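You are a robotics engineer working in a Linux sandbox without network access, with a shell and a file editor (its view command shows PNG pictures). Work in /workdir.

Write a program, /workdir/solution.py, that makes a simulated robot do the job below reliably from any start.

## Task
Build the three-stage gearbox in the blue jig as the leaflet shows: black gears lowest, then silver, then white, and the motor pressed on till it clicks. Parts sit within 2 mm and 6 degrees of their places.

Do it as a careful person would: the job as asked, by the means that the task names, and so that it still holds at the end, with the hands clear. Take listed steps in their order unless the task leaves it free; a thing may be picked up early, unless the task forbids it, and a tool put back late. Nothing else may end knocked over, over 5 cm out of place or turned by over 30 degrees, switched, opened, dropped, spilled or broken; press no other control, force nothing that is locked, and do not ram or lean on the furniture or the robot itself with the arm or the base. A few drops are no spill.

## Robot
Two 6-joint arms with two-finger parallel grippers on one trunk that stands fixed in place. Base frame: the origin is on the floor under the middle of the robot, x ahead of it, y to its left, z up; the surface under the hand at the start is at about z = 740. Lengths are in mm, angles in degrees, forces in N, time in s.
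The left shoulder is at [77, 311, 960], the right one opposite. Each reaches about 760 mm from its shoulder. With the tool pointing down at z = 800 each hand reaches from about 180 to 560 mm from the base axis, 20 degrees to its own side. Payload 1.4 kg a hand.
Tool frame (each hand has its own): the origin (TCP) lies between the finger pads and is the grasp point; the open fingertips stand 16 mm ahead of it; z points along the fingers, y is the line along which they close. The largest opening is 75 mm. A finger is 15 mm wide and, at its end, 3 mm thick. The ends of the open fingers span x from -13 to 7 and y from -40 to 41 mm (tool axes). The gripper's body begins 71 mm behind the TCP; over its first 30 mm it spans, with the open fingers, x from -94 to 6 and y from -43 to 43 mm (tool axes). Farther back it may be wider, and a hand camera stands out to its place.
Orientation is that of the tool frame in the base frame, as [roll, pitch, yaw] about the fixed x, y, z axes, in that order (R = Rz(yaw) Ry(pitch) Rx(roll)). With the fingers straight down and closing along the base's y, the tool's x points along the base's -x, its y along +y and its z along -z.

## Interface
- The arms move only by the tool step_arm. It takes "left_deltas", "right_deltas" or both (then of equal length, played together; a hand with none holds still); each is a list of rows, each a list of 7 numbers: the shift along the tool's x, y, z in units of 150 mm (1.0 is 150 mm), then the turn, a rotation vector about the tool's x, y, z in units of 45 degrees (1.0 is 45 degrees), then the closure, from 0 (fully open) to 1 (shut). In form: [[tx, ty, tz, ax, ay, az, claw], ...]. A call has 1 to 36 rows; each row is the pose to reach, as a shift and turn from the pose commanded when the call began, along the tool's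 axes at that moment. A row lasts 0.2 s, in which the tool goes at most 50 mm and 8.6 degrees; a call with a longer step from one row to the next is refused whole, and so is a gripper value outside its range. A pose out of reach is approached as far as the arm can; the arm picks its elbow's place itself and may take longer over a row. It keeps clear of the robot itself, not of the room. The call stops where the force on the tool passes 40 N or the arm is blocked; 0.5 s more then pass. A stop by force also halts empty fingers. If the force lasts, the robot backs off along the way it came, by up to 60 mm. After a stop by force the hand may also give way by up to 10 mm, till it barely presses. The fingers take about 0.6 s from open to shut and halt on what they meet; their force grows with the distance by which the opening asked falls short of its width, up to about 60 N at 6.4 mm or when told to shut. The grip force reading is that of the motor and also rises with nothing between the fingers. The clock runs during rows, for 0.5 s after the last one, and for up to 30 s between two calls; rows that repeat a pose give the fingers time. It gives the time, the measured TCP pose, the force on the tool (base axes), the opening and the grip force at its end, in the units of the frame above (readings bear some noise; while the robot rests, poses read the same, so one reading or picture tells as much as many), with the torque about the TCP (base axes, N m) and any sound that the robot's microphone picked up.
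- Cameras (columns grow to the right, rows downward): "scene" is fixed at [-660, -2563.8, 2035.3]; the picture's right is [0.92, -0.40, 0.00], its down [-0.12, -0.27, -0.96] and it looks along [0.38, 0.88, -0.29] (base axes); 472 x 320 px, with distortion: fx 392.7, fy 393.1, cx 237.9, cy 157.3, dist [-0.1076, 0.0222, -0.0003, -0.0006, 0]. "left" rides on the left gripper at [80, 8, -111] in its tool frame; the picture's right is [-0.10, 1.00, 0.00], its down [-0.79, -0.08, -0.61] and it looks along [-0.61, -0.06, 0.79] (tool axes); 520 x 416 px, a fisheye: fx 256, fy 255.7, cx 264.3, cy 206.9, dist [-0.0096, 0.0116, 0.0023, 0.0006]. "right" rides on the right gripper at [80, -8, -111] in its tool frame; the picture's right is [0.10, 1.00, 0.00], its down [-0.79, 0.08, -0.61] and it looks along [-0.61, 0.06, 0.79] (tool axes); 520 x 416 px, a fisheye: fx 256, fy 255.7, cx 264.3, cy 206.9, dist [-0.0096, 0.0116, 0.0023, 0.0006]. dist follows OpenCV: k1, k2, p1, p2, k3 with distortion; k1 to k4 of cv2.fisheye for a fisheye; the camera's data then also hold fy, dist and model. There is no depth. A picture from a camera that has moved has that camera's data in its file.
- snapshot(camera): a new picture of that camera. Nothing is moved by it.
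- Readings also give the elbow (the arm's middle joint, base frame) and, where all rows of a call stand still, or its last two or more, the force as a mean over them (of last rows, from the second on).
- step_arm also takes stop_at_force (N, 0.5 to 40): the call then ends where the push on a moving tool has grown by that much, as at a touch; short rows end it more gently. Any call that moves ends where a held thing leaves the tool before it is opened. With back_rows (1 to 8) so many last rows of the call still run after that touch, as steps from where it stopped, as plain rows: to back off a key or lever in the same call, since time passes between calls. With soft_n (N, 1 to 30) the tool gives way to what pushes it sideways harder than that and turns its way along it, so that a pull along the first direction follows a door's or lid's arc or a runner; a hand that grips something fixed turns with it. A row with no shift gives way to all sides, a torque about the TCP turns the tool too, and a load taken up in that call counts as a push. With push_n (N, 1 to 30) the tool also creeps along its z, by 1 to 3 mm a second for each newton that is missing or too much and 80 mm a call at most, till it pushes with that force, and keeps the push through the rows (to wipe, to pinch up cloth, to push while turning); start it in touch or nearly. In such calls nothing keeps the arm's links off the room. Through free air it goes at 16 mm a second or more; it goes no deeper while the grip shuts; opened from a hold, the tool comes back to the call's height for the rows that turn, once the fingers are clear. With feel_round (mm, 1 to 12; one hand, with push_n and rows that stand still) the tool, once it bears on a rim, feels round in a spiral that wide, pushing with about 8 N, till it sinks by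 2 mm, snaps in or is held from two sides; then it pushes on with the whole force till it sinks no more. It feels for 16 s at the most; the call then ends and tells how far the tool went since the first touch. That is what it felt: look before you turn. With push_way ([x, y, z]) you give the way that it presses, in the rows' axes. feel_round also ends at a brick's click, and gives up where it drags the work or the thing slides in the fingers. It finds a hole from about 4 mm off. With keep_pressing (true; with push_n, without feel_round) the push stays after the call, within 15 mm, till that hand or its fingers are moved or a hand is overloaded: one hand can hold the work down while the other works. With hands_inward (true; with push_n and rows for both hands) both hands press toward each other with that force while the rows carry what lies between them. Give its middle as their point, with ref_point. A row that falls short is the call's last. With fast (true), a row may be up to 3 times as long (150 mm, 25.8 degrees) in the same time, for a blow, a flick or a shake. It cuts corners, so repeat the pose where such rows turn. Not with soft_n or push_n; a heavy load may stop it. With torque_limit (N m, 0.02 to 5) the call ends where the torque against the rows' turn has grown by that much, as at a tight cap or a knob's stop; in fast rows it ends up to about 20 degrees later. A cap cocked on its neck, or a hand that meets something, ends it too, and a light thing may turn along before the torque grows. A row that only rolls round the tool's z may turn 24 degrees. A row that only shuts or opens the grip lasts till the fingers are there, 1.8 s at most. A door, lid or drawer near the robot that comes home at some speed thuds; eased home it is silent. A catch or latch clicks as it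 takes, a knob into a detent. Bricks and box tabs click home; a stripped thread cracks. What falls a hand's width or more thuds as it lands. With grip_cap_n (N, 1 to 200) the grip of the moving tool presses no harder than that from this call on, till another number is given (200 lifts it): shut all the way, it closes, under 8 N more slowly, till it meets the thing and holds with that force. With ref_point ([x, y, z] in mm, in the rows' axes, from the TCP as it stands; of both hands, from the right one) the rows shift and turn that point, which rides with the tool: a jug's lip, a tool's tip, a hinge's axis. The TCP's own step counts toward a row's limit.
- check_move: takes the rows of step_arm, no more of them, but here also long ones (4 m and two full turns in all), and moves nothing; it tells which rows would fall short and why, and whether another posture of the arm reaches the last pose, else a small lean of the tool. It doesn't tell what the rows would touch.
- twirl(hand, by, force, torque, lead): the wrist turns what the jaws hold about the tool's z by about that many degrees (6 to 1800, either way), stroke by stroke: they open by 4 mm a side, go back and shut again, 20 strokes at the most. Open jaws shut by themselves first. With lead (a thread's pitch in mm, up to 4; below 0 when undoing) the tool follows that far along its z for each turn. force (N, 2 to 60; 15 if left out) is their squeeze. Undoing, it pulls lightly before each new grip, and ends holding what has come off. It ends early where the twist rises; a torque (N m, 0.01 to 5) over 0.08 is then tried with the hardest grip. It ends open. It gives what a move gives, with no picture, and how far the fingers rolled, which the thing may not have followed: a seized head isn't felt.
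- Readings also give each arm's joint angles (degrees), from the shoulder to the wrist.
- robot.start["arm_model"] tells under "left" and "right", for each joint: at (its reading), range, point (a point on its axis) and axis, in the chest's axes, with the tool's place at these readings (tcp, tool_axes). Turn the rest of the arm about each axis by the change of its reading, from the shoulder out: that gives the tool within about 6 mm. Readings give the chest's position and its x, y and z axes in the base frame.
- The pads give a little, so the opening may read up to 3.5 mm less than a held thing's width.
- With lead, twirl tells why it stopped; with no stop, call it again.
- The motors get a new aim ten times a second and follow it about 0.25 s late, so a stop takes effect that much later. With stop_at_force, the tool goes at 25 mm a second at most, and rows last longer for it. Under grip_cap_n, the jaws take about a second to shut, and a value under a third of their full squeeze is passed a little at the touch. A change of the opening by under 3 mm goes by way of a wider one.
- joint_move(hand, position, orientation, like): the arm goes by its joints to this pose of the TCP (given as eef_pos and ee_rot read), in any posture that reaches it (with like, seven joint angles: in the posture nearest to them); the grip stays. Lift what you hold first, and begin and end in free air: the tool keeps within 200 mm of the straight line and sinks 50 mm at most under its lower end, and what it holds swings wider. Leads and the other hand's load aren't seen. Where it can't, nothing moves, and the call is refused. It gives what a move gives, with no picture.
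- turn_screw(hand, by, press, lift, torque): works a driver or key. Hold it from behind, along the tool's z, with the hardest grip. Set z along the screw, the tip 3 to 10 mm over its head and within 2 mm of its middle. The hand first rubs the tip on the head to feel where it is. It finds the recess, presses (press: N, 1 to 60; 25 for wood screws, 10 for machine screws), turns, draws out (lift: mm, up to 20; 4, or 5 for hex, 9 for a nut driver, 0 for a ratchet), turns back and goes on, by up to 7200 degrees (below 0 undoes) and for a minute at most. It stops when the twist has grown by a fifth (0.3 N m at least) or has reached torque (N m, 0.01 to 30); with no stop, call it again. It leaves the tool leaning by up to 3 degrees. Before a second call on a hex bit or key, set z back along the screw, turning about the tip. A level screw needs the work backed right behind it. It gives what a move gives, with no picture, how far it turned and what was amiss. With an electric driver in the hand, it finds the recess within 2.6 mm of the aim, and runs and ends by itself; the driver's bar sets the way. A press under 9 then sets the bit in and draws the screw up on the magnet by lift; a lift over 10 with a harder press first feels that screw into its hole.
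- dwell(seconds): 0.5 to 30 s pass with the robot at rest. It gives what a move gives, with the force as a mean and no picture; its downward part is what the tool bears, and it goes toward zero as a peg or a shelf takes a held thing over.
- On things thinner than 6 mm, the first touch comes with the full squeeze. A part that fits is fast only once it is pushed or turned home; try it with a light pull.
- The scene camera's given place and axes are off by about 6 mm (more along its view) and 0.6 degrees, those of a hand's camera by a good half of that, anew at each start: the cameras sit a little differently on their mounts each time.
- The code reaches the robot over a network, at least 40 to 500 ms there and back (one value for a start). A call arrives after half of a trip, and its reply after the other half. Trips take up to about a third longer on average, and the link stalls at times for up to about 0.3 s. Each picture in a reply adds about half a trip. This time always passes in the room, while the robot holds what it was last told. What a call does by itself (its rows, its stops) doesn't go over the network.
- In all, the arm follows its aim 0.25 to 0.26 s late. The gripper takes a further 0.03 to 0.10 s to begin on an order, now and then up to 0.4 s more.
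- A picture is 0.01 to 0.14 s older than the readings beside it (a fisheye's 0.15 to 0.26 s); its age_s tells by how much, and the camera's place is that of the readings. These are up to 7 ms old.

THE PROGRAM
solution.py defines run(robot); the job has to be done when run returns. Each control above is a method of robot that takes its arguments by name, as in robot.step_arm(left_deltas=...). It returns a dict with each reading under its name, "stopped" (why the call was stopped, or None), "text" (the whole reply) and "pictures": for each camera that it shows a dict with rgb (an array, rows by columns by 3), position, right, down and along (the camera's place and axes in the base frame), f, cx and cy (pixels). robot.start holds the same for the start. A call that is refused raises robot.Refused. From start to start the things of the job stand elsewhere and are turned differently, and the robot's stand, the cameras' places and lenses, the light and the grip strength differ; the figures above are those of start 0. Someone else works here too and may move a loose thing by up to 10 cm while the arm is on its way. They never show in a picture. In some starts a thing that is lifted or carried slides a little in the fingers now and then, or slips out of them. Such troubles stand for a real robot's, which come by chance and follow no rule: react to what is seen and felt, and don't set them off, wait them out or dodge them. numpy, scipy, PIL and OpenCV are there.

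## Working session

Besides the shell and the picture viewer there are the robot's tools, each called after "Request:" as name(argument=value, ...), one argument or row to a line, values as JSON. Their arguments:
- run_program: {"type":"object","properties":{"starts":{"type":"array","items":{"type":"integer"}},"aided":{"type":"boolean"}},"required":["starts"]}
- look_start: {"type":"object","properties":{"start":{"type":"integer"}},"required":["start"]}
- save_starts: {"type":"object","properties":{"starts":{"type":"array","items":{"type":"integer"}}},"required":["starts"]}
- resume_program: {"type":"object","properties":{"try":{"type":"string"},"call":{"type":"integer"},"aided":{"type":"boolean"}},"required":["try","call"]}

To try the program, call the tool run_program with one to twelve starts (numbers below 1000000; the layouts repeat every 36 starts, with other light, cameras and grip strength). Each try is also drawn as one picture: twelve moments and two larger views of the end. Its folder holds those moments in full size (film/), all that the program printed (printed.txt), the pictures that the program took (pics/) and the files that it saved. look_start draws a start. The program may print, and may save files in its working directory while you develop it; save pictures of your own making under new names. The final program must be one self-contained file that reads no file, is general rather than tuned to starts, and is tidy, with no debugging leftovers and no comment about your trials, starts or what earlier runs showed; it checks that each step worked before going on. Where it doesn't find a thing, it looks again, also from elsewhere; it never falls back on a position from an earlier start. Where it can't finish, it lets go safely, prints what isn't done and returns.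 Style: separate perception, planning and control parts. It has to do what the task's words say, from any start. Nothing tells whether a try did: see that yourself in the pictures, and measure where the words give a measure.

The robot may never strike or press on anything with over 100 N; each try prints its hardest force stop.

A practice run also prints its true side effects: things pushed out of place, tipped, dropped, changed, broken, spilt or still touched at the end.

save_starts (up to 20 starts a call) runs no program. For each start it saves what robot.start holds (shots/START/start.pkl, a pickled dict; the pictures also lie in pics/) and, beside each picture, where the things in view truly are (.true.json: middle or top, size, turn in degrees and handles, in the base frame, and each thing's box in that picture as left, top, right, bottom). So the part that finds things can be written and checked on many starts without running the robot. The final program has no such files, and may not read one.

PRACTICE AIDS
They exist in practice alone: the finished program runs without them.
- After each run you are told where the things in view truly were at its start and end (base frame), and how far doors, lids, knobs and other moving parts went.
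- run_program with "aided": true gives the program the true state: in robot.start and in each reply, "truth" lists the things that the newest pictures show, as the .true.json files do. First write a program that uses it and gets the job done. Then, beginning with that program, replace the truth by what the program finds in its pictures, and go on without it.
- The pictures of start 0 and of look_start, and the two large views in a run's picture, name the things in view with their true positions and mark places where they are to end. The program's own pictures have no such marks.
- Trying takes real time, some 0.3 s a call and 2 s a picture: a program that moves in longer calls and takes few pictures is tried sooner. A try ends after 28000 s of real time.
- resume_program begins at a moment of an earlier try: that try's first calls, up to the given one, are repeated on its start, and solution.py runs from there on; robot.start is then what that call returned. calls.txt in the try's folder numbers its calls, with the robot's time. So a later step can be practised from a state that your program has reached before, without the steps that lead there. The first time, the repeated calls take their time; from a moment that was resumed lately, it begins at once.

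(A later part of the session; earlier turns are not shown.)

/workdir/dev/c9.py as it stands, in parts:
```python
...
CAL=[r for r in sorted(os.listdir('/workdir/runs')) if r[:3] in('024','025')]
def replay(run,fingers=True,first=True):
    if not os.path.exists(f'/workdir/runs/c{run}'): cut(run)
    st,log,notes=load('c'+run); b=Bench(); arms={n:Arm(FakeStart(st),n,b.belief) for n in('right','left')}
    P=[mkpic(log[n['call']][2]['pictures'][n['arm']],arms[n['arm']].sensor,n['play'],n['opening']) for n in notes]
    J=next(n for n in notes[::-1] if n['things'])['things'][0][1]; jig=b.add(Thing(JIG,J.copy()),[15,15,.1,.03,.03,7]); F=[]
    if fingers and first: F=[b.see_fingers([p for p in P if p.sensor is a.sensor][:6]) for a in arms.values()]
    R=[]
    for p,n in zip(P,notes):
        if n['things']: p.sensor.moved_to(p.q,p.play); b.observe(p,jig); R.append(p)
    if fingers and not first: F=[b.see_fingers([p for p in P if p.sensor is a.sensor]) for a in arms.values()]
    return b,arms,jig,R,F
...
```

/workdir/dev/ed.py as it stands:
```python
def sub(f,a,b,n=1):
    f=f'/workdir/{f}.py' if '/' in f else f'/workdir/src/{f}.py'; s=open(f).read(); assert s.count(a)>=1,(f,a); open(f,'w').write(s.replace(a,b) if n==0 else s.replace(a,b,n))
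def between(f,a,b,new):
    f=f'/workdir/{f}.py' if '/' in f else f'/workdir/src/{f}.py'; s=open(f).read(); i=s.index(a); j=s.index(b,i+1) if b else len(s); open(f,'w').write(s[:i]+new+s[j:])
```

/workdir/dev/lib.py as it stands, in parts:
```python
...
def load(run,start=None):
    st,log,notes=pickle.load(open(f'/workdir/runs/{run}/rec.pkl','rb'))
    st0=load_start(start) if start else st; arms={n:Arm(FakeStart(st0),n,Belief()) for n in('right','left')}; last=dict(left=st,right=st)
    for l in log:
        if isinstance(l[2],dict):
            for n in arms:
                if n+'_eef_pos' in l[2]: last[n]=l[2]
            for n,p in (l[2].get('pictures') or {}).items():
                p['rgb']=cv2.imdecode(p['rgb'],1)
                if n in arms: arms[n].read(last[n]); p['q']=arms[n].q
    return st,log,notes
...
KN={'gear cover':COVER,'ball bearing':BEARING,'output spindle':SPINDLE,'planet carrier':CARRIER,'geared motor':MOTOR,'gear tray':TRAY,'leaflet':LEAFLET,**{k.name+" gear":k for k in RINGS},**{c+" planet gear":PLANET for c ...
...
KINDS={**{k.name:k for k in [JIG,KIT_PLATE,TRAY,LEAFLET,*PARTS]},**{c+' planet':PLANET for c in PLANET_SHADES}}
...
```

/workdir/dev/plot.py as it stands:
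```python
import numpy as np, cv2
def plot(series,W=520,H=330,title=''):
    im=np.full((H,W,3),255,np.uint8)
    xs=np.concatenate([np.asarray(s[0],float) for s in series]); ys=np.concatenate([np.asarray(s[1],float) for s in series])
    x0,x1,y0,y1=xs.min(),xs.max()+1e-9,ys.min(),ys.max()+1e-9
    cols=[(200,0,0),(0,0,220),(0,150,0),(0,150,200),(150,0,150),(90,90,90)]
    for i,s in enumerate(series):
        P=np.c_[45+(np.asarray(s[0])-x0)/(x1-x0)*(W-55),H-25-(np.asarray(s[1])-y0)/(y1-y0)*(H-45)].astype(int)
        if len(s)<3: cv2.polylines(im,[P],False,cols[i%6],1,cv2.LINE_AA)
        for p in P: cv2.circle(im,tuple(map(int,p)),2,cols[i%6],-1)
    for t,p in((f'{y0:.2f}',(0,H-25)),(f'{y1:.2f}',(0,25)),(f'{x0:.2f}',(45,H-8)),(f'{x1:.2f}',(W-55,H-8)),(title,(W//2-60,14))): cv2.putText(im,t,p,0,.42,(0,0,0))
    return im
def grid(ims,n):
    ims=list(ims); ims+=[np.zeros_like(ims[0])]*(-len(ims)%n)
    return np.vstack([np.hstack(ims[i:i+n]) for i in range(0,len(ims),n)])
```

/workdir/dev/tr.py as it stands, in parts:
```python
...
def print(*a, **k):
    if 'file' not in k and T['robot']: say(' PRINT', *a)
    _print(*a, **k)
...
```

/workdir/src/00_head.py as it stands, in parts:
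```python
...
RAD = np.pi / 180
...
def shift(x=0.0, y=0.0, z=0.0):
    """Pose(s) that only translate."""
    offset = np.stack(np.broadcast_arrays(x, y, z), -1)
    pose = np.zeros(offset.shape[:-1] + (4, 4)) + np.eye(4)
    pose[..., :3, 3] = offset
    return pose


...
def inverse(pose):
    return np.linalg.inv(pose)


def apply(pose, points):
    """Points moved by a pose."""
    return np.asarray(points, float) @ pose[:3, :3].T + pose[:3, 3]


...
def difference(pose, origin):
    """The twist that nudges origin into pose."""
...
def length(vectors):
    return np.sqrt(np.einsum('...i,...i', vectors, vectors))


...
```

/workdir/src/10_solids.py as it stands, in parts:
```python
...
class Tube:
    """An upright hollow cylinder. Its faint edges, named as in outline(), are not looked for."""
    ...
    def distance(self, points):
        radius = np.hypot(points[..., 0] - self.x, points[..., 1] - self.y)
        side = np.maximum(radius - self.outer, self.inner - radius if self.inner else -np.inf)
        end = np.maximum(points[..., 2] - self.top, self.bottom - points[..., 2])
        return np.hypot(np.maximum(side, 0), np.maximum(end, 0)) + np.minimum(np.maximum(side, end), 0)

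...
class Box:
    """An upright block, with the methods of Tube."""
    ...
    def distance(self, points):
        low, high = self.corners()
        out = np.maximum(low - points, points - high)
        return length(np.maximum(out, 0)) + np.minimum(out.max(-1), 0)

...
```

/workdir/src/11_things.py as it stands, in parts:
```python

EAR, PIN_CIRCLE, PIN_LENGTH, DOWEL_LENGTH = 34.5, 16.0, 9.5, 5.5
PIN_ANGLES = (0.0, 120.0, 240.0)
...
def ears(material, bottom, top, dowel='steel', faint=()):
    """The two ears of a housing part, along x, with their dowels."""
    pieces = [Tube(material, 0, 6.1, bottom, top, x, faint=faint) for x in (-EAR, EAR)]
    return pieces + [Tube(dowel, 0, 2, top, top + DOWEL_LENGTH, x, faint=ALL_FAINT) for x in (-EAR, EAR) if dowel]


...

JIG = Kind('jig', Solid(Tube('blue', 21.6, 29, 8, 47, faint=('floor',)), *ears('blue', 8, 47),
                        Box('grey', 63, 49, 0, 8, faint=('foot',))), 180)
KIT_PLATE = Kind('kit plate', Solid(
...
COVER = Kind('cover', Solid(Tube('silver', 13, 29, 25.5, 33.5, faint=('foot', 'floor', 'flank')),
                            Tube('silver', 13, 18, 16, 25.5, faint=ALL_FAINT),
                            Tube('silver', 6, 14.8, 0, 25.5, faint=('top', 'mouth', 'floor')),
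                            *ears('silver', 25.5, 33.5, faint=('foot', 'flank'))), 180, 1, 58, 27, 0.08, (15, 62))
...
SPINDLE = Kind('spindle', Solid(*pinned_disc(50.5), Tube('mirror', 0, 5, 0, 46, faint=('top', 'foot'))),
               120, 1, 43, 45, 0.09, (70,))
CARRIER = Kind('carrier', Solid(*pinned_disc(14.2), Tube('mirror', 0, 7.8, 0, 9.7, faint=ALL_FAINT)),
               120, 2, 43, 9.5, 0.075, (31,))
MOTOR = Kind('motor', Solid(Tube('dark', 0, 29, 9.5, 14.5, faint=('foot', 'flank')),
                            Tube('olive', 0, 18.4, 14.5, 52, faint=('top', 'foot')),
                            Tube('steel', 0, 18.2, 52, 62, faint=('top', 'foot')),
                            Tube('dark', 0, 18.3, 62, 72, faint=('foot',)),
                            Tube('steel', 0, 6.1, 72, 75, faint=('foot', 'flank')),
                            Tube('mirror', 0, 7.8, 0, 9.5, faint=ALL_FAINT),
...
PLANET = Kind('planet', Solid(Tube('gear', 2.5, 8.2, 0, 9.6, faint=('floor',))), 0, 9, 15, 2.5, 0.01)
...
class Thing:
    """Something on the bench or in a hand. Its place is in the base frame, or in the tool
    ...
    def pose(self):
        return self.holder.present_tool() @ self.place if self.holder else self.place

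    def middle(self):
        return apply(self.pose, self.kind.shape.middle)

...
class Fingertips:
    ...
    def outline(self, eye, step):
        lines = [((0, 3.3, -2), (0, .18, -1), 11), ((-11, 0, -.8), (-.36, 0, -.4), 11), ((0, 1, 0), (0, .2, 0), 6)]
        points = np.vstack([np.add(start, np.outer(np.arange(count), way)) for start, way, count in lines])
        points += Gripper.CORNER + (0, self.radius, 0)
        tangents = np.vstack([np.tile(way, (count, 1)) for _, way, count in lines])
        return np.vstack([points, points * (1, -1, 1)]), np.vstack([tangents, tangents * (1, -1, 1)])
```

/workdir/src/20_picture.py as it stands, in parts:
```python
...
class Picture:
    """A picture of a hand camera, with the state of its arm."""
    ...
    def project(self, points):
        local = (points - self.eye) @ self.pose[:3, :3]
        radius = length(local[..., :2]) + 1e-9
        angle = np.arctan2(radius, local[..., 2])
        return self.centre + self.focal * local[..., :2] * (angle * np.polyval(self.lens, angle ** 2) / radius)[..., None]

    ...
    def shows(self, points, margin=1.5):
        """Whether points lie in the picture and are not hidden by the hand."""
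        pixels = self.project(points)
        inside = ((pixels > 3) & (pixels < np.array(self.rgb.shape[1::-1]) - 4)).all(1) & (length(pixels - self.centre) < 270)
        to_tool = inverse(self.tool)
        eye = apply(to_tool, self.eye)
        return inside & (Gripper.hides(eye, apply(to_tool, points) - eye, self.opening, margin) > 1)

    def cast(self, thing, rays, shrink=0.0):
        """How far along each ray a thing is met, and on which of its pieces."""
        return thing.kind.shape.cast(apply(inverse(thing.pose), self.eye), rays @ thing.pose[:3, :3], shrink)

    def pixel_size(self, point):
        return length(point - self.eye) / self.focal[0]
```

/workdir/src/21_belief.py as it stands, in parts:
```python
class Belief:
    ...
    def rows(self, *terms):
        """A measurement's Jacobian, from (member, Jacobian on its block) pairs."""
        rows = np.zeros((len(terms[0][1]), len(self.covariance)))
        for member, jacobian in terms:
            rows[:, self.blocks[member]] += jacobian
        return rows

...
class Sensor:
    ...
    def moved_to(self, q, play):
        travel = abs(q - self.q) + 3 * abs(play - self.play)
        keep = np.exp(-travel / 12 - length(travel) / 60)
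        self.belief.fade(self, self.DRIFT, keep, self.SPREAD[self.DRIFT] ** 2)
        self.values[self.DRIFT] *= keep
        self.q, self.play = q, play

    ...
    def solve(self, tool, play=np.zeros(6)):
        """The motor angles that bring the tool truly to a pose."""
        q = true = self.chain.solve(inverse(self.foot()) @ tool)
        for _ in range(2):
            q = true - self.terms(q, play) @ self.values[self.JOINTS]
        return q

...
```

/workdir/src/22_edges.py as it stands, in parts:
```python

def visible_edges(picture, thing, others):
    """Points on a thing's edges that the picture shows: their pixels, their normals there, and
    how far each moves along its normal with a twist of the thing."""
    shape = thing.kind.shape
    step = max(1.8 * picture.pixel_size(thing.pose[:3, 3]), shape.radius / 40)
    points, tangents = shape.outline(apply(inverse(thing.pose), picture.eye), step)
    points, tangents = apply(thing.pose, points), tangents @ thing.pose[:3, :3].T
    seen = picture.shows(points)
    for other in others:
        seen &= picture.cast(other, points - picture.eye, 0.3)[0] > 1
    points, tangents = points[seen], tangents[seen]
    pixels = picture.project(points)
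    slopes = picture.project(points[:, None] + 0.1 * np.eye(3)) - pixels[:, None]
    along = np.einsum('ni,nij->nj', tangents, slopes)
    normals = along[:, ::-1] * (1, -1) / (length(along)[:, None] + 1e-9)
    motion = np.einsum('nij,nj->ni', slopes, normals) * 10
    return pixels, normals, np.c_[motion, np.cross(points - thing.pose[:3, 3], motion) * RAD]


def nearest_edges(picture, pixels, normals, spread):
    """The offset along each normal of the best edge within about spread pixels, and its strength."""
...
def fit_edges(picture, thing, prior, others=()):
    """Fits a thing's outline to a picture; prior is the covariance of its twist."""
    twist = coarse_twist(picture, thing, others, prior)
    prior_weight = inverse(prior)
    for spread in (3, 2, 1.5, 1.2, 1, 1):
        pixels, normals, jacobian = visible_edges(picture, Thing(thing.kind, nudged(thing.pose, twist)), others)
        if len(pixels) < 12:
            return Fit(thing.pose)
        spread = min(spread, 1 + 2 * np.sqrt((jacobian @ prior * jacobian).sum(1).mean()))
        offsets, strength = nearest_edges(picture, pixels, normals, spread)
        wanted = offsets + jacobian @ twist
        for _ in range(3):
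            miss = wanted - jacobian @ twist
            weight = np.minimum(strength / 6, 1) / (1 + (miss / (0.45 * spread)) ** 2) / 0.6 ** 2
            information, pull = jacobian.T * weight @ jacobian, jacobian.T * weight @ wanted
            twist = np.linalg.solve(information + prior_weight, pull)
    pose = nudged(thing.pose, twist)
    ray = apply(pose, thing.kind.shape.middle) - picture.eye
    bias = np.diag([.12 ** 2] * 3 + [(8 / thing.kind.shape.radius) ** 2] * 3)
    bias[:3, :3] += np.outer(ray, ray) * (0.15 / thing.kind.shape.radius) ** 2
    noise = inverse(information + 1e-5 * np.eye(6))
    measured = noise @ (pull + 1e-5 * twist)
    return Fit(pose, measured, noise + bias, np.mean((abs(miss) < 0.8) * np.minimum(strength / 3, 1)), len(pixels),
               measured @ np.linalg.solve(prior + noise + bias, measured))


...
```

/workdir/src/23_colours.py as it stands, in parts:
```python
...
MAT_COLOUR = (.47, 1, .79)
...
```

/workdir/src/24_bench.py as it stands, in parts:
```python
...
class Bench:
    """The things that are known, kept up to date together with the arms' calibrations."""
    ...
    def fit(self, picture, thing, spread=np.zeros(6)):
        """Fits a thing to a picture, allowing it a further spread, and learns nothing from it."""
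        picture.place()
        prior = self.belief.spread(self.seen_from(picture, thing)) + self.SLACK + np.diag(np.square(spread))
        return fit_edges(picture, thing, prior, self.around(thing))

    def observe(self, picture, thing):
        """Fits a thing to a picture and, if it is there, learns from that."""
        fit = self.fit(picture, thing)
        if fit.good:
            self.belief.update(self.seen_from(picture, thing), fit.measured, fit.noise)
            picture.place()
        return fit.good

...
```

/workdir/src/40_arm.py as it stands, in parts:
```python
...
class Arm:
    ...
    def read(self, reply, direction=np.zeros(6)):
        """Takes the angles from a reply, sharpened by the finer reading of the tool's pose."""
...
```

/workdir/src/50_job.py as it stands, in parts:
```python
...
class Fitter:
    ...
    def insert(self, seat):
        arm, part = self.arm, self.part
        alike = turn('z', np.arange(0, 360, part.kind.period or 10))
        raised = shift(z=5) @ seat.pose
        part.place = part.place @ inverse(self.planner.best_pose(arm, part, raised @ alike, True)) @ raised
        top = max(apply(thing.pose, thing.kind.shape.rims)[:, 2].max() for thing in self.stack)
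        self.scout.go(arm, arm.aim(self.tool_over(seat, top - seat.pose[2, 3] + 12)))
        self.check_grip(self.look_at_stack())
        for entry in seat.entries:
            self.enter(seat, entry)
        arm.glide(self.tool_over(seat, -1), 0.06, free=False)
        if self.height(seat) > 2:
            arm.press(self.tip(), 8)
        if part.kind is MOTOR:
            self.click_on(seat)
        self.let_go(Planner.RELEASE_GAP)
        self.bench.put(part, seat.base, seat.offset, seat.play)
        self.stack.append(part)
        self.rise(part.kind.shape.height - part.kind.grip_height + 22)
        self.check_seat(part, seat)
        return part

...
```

```bash
cd /workdir/dev; python3 - <<'E'
from ed import *
sub('dev/c9',"    J=next(n for n in notes[::-1] if n['things'])['things'][0][1]","    isj=lambda n:n['tag']=='pictures' and n['things'] and n['things'][0][0]=='jig'\n    J=next(n for n in notes[::-1] if isj(n))['things'][0][1]")
sub('dev/c9',"        if n['things']: p.sensor","        if isj(n): p.sensor")
sub('dev/c9',"[p for p in P if p.sensor is a.sensor])","[p for p in P if p.sensor is a.sensor and p.opening>74])")
E
timeout 580 python3 c9.py
```

```text
024_start1  | 0.89/10 [ 2.49 -0.1  -1.52] | 1.00/5 [ 1.59 -0.02 -0.96] scale% 0.03 0.21 [ 426.71 -149.53]
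024_start14  | 1.00/3 [ 1.59  0.34 -0.82] | 1.00/6 [ 1.1  -0.61 -0.96] scale% 0.02 0.14 [ 476.56 -150.04]
024_start20  | 1.00/7 [ 1.43  0.19 -0.25] | 1.00/7 [ 1.94 -0.77 -0.92] scale% 0.09 0.13 [425.99  50.44]
024_start4  | 0.95/5 [ 1.55  0.04 -1.68] | 0.83/7 [ 1.9   0.05 -1.58] scale% 0.10 0.25 [425.02  50.49]
025_start0  | 1.00/2 [ 1.54  0.04 -0.9 ] | 1.00/4 [ 1.42  0.35 -0.56] scale% 0.08 0.21 [477.63   1.1 ]
025_start1  | 0.96/7 [ 2.1  -0.48 -0.95] | 1.00/4 [ 1.51 -0.12 -0.78] scale% 0.06 0.19 [ 426.74 -149.69]
025_start14  | 0.98/6 [ 1.63  0.13 -1.19] | 1.00/5 [ 1.32 -0.27 -1.41] scale% 0.05 0.13 [ 476.82 -149.15]
025_start18  | 1.00/9 [ 1.36  0.17 -1.31] | 0.98/4 [ 1.68 -0.02 -0.19] scale% 0.06 0.19 [ 525.04 -100.57]
025_start20  | 1.00/10 [ 1.72  0.37 -0.49] | 0.98/7 [ 1.9  -0.71 -0.9 ] scale% 0.09 0.16 [426.3   49.77]
025_start3  | 1.00/8 [ 1.99 -0.36 -0.44] | 1.00/6 [ 1.57  0.31 -0.67] scale% 0.08 0.21 [527.85   2.3 ]
025_start4  | 0.95/5 [ 1.66 -0.04 -1.61] | 0.94/5 [ 1.84  0.09 -1.08] scale% 0.11 0.28 [425.48  50.49]
025_start7  | 1.00/8 [ 1.54 -0.56 -0.83] | 1.00/9 [ 1.48  0.64 -0.36] scale% -0.08 0.61 [526.8  -50.19]
```

```bash
cd /workdir/dev; python3 - <<'E'
from ed import *
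sub('22_edges',"(0.15 / thing.kind.shape.radius) ** 2","(EDGE_BIAS / thing.kind.shape.radius) ** 2")
sub('22_edges',"\n\ndef visible_edges","\n\nEDGE_BIAS = 0.15\n\n\ndef visible_edges")
E
cat > shp.py <<'E'
from lib import *
import collections
def labelled(p,thing,others):
    """edge points with shape-parameter derivatives"""
    sh=thing.kind.shape; eye=apply(inverse(thing.pose),p.eye); step=max(1.8*p.pixel_size(thing.pose[:3,3]),sh.radius/40); out=[]
    for i,pc in enumerate(sh.pieces):
        nm='%s%g'%(pc.material[:2],getattr(pc,'outer',0))+('@%g'%pc.top)
        for pts,tan,pr in pc.outline(eye,step):
            if not len(pts): continue
            seen=(sh.distance(pr)>-.1)&(sh.cast(eye,pts-eye,.12)[0]>1); W=apply(thing.pose,pts); seen&=p.shows(W)
            for o in others: seen&=p.cast(o,W-p.eye,.3)[0]>1
            flat=abs(tan[0,2])<.5; top=abs(pts[0,2]-pc.top)<1e-6; rad=(pts-(pc.x,pc.y,0))*(1,1,0); d={}
            if isinstance(pc,Tube):
                inner=pc.inner and abs(length(rad[0])-pc.inner)<1e-6; e=nm+(' in' if inner else ' out')+('' if not flat else ' top' if top else ' foot')
                d[e+' r']=rad/length(rad)[:,None]
                if flat: d[e+' z']=np.tile((0,0,1.),(len(pts),1))
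                if pc.x or pc.y: d[nm[:4]+' off']=np.tile(np.r_[pc.x,pc.y,0]/np.hypot(pc.x,pc.y),(len(pts),1))
            else:
                ax=int(abs(tan[0,0])>.5); d[nm+' half%d'%ax]=np.eye(3)[ax]*np.sign(rad[:,ax:ax+1]); d[nm+' z']=np.tile((0,0,1.),(len(pts),1))
            if seen.any(): out.append((W[seen],tan[seen]@thing.pose[:3,:3].T,{k:v[seen]@thing.pose[:3,:3].T for k,v in d.items()}))
    return out
class Acc:
    def __init__(s): s.names={}; s.H=np.zeros((80,80)); s.g=np.zeros(80); s.n=0; s.scale=[]
    def add(s,p,thing,fitted,others,prior):
        """thing: expected pose; fitted: pose of the free fit"""
        t=Thing(thing.kind,fitted); rows=[];R=[];Wt=[]
        for W,tan,d in labelled(p,t,others):
            uv=p.project(W); sl=p.project(W[:,None]+.1*np.eye(3))-uv[:,None]; al=np.einsum('ni,nij->nj',tan,sl); n=al[:,::-1]*(1,-1)/(length(al)[:,None]+1e-9); m=np.einsum('nij,nj->ni',sl,n)*10
            off,st=nearest_edges(p,uv,n,1.2); J=np.zeros((len(W),86)); J[:,:3]=m; J[:,3:6]=np.cross(W-fitted[:3,3],m)*RAD
            for k,v in d.items(): J[:,6+s.names.setdefault(k,len(s.names))]=(m*v).sum(1)
            rows.append(J); R.append(off); Wt.append(np.minimum(st/6,1)/(1+(off/.9)**2)/.6**2)
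        if not rows: return
        J,r,w=np.vstack(rows),np.concatenate(R),np.concatenate(Wt); H=J.T*w@J; g=J.T*w@r; Pw=inverse(prior); tw=difference(thing.pose,fitted); H[:6,:6]+=Pw; g[:6]+=Pw@tw
        K=H[6:,:6]@inverse(H[:6,:6]); s.H+=H[6:,6:]-K@H[:6,6:]; s.g+=g[6:]-K@g[:6]; s.n+=1; ray=thing.middle()-p.eye; s.scale.append(-tw[:3]@ray/(ray@ray)*100)
    def show(s,name):
        H=s.H/max(s.n,1)*8+np.eye(80)/.7**2; x=np.linalg.solve(H,s.g/max(s.n,1)*8); sd=np.sqrt(np.diag(inverse(H)))
        print(name,s.n,'looks farther by %% %.2f sd %.2f'%(np.median(s.scale),1.48*np.median(abs(s.scale-np.median(s.scale)))),'; '.join('%s %+.2f(%.1f)'%(k,x[i],sd[i]) for k,i in s.names.items() if sd[i]<.6))
E
cat > c10.py <<'E'
import lib
from shp import *
from c9 import *
lib.EDGE_BIAS=2.; A=Acc()
for run in CAL[:1]+CAL[4:]:
    b,arms,jig,R,F=replay(run,first=False); v=[]
    for p in R:
        f=b.fit(p,jig,[3,3,3,0,0,0]); ray=jig.middle()-p.eye; ray/=length(ray); pr=np.diag([9,9,9,.02,.02,1.]); pr[:3,:3]-=8.3*np.outer(ray,ray)
        A.add(p,jig,f.pose,[],pr)
    print(run,'%.2f'%np.mean(A.scale[-len(R):]),jig.pose[:2,3],end='; ')
print(); A.show('jig')
E
timeout 580 python3 c10.py
```

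```text
024_start1 0.39 [ 425.89 -149.26]; 025_start0 0.77 [476.87   0.58]; 025_start1 0.57 [ 425.98 -149.3 ]; 025_start14 0.78 [ 475.39 -149.31]; 025_start18 0.33 [ 524.31 -100.36]; 025_start20 0.67 [425.45  50.29]; 025_start3 0.64 [526.38   2.3 ]; 025_start4 0.17 [424.72  50.27]; 025_start7 0.61 [525.36 -50.55]; 
jig 94 looks farther by % 0.51 sd 0.64 bl29@47 out top r -0.09(0.1); bl29@47 out top z -0.30(0.3); bl29@47 out foot r -0.20(0.1); bl29@47 out foot z +0.56(0.3); bl29@47 in top r -0.21(0.0); bl29@47 in top z -0.20(0.3); bl29@47 out r -0.10(0.1); bl6.1@47 out top r +0.12(0.0); bl6.1@47 out top z -0.36(0.3); bl6. off -0.16(0.1); bl6.1@47 out r +0.04(0.0); bl6.1@47 out foot r -0.19(0.1); bl6.1@47 out foot z +0.27(0.4); gr0@8 half1 -0.15(0.1); gr0@8 z -0.23(0.3); gr0@8 half0 -0.33(0.1)
```

```bash
cd /workdir/dev; python3 - <<'E'
from ed import *
sub('dev/c10',"lib.EDGE_BIAS=2.; A=Acc()","""lib.EDGE_BIAS=float(os.environ.get('EB',3)); A=Acc(); _f=Bench.see_fingers
def sf(b,P): k=lib.EDGE_BIAS; lib.EDGE_BIAS=.1; r=_f(b,P); lib.EDGE_BIAS=k; return r
Bench.see_fingers=sf""")
E
timeout 580 python3 c10.py
```

```text
024_start1 1.31 [ 425.56 -149.39]; 025_start0 1.08 [476.69   0.85]; 025_start1 1.26 [ 425.68 -149.42]; 025_start14 1.43 [ 475.12 -149.12]; 025_start18 1.27 [ 523.79 -100.58]; 025_start20 1.47 [425.24  49.7 ]; 025_start3 1.42 [526.27   2.5 ]; 025_start4 0.91 [424.36  50.43]; 025_start7 1.38 [525.12 -50.69]; 
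jig 94 looks farther by % 1.32 sd 0.46 bl29@47 out top r -0.28(0.1); bl29@47 out top z -0.48(0.3); bl29@47 out foot r -0.40(0.1); bl29@47 out foot z +0.64(0.3); bl29@47 in top r -0.35(0.0); bl29@47 in top z -0.38(0.3); bl29@47 out r -0.30(0.1); bl6.1@47 out top r +0.08(0.0); bl6.1@47 out top z -0.54(0.3); bl6. off -0.39(0.1); bl6.1@47 out r -0.00(0.0); bl6.1@47 out foot r -0.24(0.1); bl6.1@47 out foot z +0.34(0.4); gr0@8 half1 -0.47(0.1); gr0@8 z -0.14(0.3); gr0@8 half0 -0.75(0.1)
```

```bash
cd /workdir/dev; python3 - <<'E'
from ed import *
sub('11_things',"EAR, PIN_CIRCLE, PIN_LENGTH, DOWEL_LENGTH = 34.5,","EAR, PIN_CIRCLE, PIN_LENGTH, DOWEL_LENGTH = 34.1,")
sub('11_things',"""Tube('blue', 21.6, 29, 8, 47, faint=('floor',)), *ears('blue', 8, 47),
                        Box('grey', 63, 49, 0, 8, faint=('foot',))""","""Tube('blue', 21.25, 28.7, 8.3, 46.6, faint=('floor',)), *ears('blue', 8.3, 46.6),
                        Box('grey', 62.25, 48.5, 0, 8.3, faint=('foot',))""")
sub('11_things',"Box('grey', 62.25, 48.5, 0, 8.3,","Box('grey', 62.3, 48.5, 0, 8.1,")
sub('11_things',"28.7, 8.3, 46.6, faint=('floor',)), *ears('blue', 8.3, 46.6)","28.7, 8.1, 46.7, faint=('floor',)), *ears('blue', 8.1, 46.7)")
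E
cat > c11.py <<'E'
import lib,gc
from shp import *
from c9 import *
# cache: pictures with recalibrated cameras, the known things and truth
if 'cache' in sys.argv:
  out=[]
  for run in ['025_start1','025_start3','025_start20','025_start18','024_start1','024_start20','025_start7','025_start4','025_start14','025_start0']:
    b,arms,jig,R,F=replay(run,first=False); st,log,notes=pickle.load(open(f'/workdir/runs/{run}/rec.pkl','rb')); cnt=collections.Counter()
    for n in notes[22:]:
        if n['tag'] not in('inspect','pick','insert','hover','check_seat') or not n['things']: continue
        key=(n['tag'],n['things'][-1][0],sum(k[3] for k in n['known'])); cnt[key]+=1
        if cnt[key]>2: continue
        a=arms[n['arm']]; a.read(next(l[2] for l in log[n['call']::-1] if n['arm']+'_eef_pos' in l[2])); a.sensor.moved_to(a.q,n['play'])
        d=dict(log[n['call']][2]['pictures'][n['arm']]); png=d['rgb']; d['rgb']=cv2.imdecode(png,1); p=Picture(d,a.sensor,n['opening'])
        known=[Thing(KINDS[k],T) for k,T,h,f in n['known'] if h or f]
        if n['tag'] in('insert','hover','check_seat'):
            b.things=[jig]+[t for t in known]; b.observe(p,jig); b.things=[jig]
        d['rgb']=png; out.append(dict(run=run,call=n['call']+1,tag=n['tag'],data=d,pose=p.pose,tool=p.tool,opening=n['opening'],things=n['things'],fits=n['fits'],known=n['known'],jig=jig.pose.copy(),truth=log[n['call']][2].get('truth')))
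    del log; gc.collect()
  pickle.dump(out,open('close.pkl','wb')); print(len(out))
E
timeout 580 python3 c11.py cache
cat > c12.py <<'E'
from shp import *
class Sen:
    q=play=None
    def __init__(s,d): s.d=d; s.mat_colour=90*np.array(MAT_COLOUR)
    def tool(s,q,p): return s.d['tool']
    def true_mount(s): return inverse(s.d['tool'])@s.d['pose']
def pic(d):
    p=Picture({**d['data'],'rgb':cv2.imdecode(d['data']['rgb'],1)},Sen(d),d['opening']); return p
C=pickle.load(open('/workdir/dev/close.pkl','rb'))
if __name__=='__main__':
  A=collections.defaultdict(Acc)
  for d in C:
    p=pic(d); known=[Thing(KINDS[k],T) for k,T,h,f in d['known'] if h or f]+[Thing(JIG,d['jig'])]
    for name,T in dict(d['things']).items():
        k=KINDS[name]; t=Thing(k,T)
        if k is JIG or (k is MOTOR and d['tag'] not in('inspect','pick')): continue
        c=[u for u in d['truth'] if KN.get(u['name']) is k]
        u=min(c,key=lambda u:length(t.middle()-u['centre'])) if c else None
        if u is None or length(t.middle()-u['centre'])>5:
            if k is MOTOR and d['tag'] in('inspect','pick'): u=dict(tilt=0,name='motor',foot_top_z=[746 if T[2,3]>744.5 else 740,0])
            else: continue
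        if u['tilt']>2.5: continue
        others=[o for o in known if length(o.middle()-t.middle())>1.5 or o.kind is not k]
        f=fit_edges(p,t,np.diag([2.5,2.5,2.5,1.5,1.5,2])**2,others)
        if f.support<.55: continue
        z=u['foot_top_z'][0]+k.shape.radius*np.sin(u['tilt']*RAD)*(k not in(SPINDLE,CARRIER,COVER))
        ray=Thing(k,f.pose).middle()-p.eye; exp=shift(*ray*(z-f.pose[2,3])/ray[2])@f.pose
        A[u['name'] if k is PLANET else name].add(p,Thing(k,exp),f.pose,others,np.diag([5,5,.7,1.5,1.5,2])**2)
  for k,a in A.items(): a.show(k)
E
timeout 580 python3 c12.py
```

```text
410
cover 135 looks farther by % 0.61 sd 0.65 si29@33.5 out top r -0.24(0.1); si29@33.5 out top z -0.01(0.3); si29@33.5 in top r -0.05(0.1); si29@33.5 in top z -0.38(0.3); si6.1@33.5 out top r -0.02(0.0); si6.1@33.5 out top z +0.01(0.3); si6. off -0.19(0.1); si14.8@25.5 out foot r -0.03(0.2); si14.8@25.5 out foot z +0.28(0.5); si14.8@25.5 out r +0.10(0.2)
bearing 41 looks farther by % 3.10 sd 1.33 si13@8 out top r -0.38(0.1); si13@8 out top z -0.21(0.3); re11@8 out top r -0.85(0.1); re11@8 out top z -0.14(0.3); re11@8 in top r -0.39(0.0); re11@8 in top z -0.13(0.3); si7.3@8 in top r -0.05(0.1); si7.3@8 in top z +0.00(0.3)
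spindle 77 looks farther by % 0.76 sd 1.37 st21.5@50.5 out top r -0.13(0.1); st21.5@50.5 out top z -0.18(0.5); st1.8@59 out top r -0.03(0.1); st1.8@59 out top z -0.35(0.4); st1. off -0.07(0.1); st1.8@59 out r -0.00(0.0); mi5@46 out r -0.14(0.1)
black planet gear 54 looks farther by % 0.57 sd 1.14 ge8.2@9.6 out top r +0.11(0.1); ge8.2@9.6 out top z -0.24(0.4); ge8.2@9.6 out foot r +0.01(0.1); ge8.2@9.6 out foot z +0.36(0.4); ge8.2@9.6 in top r -0.00(0.1); ge8.2@9.6 in top z -0.07(0.4); ge8.2@9.6 out r +0.29(0.1)
black ring 65 looks farther by % 1.22 sd 0.42 bl29@17.3 out top r -0.31(0.1); bl29@17.3 out top z -0.21(0.3); bl29@17.3 out foot r -0.46(0.1); bl29@17.3 out foot z -0.33(0.3); bl29@17.3 in top r -0.26(0.1); bl29@17.3 in top z +0.04(0.3); bl29@17.3 in foot r +0.05(0.2); bl29@17.3 in foot z +0.31(0.4); bl29@17.3 out r -0.43(0.1); bl6.1@17.3 out top r -0.12(0.0); bl6.1@17.3 out top z -0.21(0.3); bl6. off -0.23(0.1); bl6.1@17.3 out foot r -0.04(0.1); bl6.1@17.3 out foot z -0.01(0.3); bl6.1@17.3 out r -0.03(0.0)
carrier 92 looks farther by % 0.62 sd 0.99 st21.5@14.2 out top r -0.15(0.1); st21.5@14.2 out top z +0.07(0.5); st1.8@22.7 out top r +0.01(0.1); st1.8@22.7 out top z -0.19(0.4); st1. off -0.08(0.1); st1.8@22.7 out r +0.04(0.0)
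white planet gear 38 looks farther by % -0.43 sd 1.33 ge8.2@9.6 out top r +0.16(0.1); ge8.2@9.6 out top z -0.07(0.4); ge8.2@9.6 out foot r +0.18(0.1); ge8.2@9.6 out foot z +0.24(0.4); ge8.2@9.6 in top r +0.02(0.1); ge8.2@9.6 in top z -0.05(0.4); ge8.2@9.6 out r +0.41(0.1)
silver planet gear 46 looks farther by % -0.97 sd 0.92 ge8.2@9.6 out top r +0.19(0.1); ge8.2@9.6 out top z +0.09(0.4); ge8.2@9.6 out foot r +0.09(0.1); ge8.2@9.6 out foot z +0.23(0.4); ge8.2@9.6 in top r +0.09(0.1); ge8.2@9.6 in top z +0.17(0.4); ge8.2@9.6 out r +0.39(0.1)
silver ring 61 looks farther by % -0.41 sd 0.48 si29@14.4 out top r -0.06(0.1); si29@14.4 out top z +0.17(0.3); si29@14.4 out foot r -0.14(0.1); si29@14.4 out foot z -0.49(0.3); si29@14.4 in top r +0.03(0.1); si29@14.4 in top z +0.17(0.3); si29@14.4 in foot r +0.18(0.1); si29@14.4 in foot z +0.19(0.3); si29@14.4 out r +0.01(0.1); si6.1@14.4 out top r +0.05(0.0); si6.1@14.4 out top z +0.17(0.3); si6. off -0.00(0.1); si6.1@14.4 out r +0.18(0.0); si6.1@14.4 out foot r +0.10(0.1); si6.1@14.4 out foot z -0.27(0.3)
white ring 13 looks farther by % 0.39 sd 0.57 wh29@15.4 out top r -0.16(0.1); wh29@15.4 out top z -0.27(0.3); wh29@15.4 out foot r -0.11(0.1); wh29@15.4 out foot z -0.07(0.3); wh29@15.4 in top r -0.08(0.1); wh29@15.4 in top z -0.12(0.3); wh29@15.4 in foot r -0.02(0.2); wh29@15.4 in foot z +0.10(0.3); wh29@15.4 out r -0.05(0.1); wh6.1@15.4 out top r +0.12(0.0); wh6.1@15.4 out top z -0.17(0.3); wh6. off -0.14(0.1); wh6.1@15.4 out r +0.18(0.0); wh6.1@15.4 out foot r +0.10(0.1); wh6.1@15.4 out foot z -0.22(0.3)
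motor 6 looks farther by % -1.86 sd 2.34 da29@14.5 out top r +0.60(0.1); da29@14.5 out top z -0.38(0.4); ol18.4@52 out r +0.54(0.1); st18.2@62 out r +0.40(0.1); da18.3@72 out top r +0.12(0.1); da18.3@72 out top z +0.77(0.2); da18.3@72 out r +0.11(0.1); st6.1@75 out top r -0.06(0.1); st6.1@75 out top z +0.93(0.2); da6.1@14.5 out top r +0.26(0.0); da6.1@14.5 out top z -0.35(0.4); da6. off +0.68(0.1)
```

```bash
cd /workdir; wc -l src/*.py dev/*.py
```

```text
   101 src/00_head.py
   140 src/10_solids.py
   142 src/11_things.py
    73 src/12_chain.py
    62 src/20_picture.py
   135 src/21_belief.py
   123 src/22_edges.py
   128 src/23_colours.py
   126 src/24_bench.py
   207 src/25_search.py
    62 src/30_space.py
   177 src/31_planner.py
   232 src/40_arm.py
   360 src/50_job.py
    11 dev/a2.py
    28 dev/a3.py
    38 dev/arm.py
    11 dev/b1.py
    45 dev/b2.py
    30 dev/base.py
     8 dev/build.py
    27 dev/c1.py
    13 dev/c10.py
    20 dev/c11.py
    29 dev/c12.py
    14 dev/c2.py
    14 dev/c3.py
     8 dev/c4.py
    17 dev/c5.py
    32 dev/c6.py
    23 dev/c7.py
    28 dev/c8.py
    28 dev/c9.py
    17 dev/cam.py
    26 dev/d1.py
    13 dev/d2.py
    12 dev/d3.py
     9 dev/d4.py
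    14 dev/d5.py
    11 dev/e1.py
    30 dev/e2.py
    25 dev/e3.py
    59 dev/e4.py
    23 dev/e5.py
     4 dev/ed.py
   114 dev/edge.py
    13 dev/f1.py
    17 dev/f2.py
    43 dev/f3.py
    28 dev/f4.py
    18 dev/g1.py
    26 dev/g2.py
     5 dev/g3.py
    22 dev/g4.py
    36 dev/g5.py
    44 dev/g6.py
     6 dev/gfit.py
    29 dev/h1.py
    15 dev/h2.py
    31 dev/i1.py
    13 dev/k1.py
    31 dev/kin.py
     7 dev/l1.py
    70 dev/lib.py
     5 dev/m1.py
    17 dev/p1.py
    15 dev/plot.py
    18 dev/pu.py
    38 dev/rec.py
    22 dev/s1.py
     7 dev/s2.py
     4 dev/sh.py
    10 dev/sheet.py
    37 dev/shp.py
    10 dev/t1.py
     3 dev/t10.py
    13 dev/t2.py
    30 dev/t3.py
     4 dev/t4.py
    11 dev/t5.py
    14 dev/t6.py
    11 dev/t7.py
     4 dev/t8.py
     3 dev/t9.py
    84 dev/tr.py
     9 dev/truth.py
     6 dev/up.py
     8 dev/v1.py
    10 dev/v2.py
     6 dev/v3.py
    12 dev/v4.py
    14 dev/v5.py
     7 dev/v6.py
    36 dev/x1.py
    98 dev/x2.py
    14 dev/y.py
  3883 total
```

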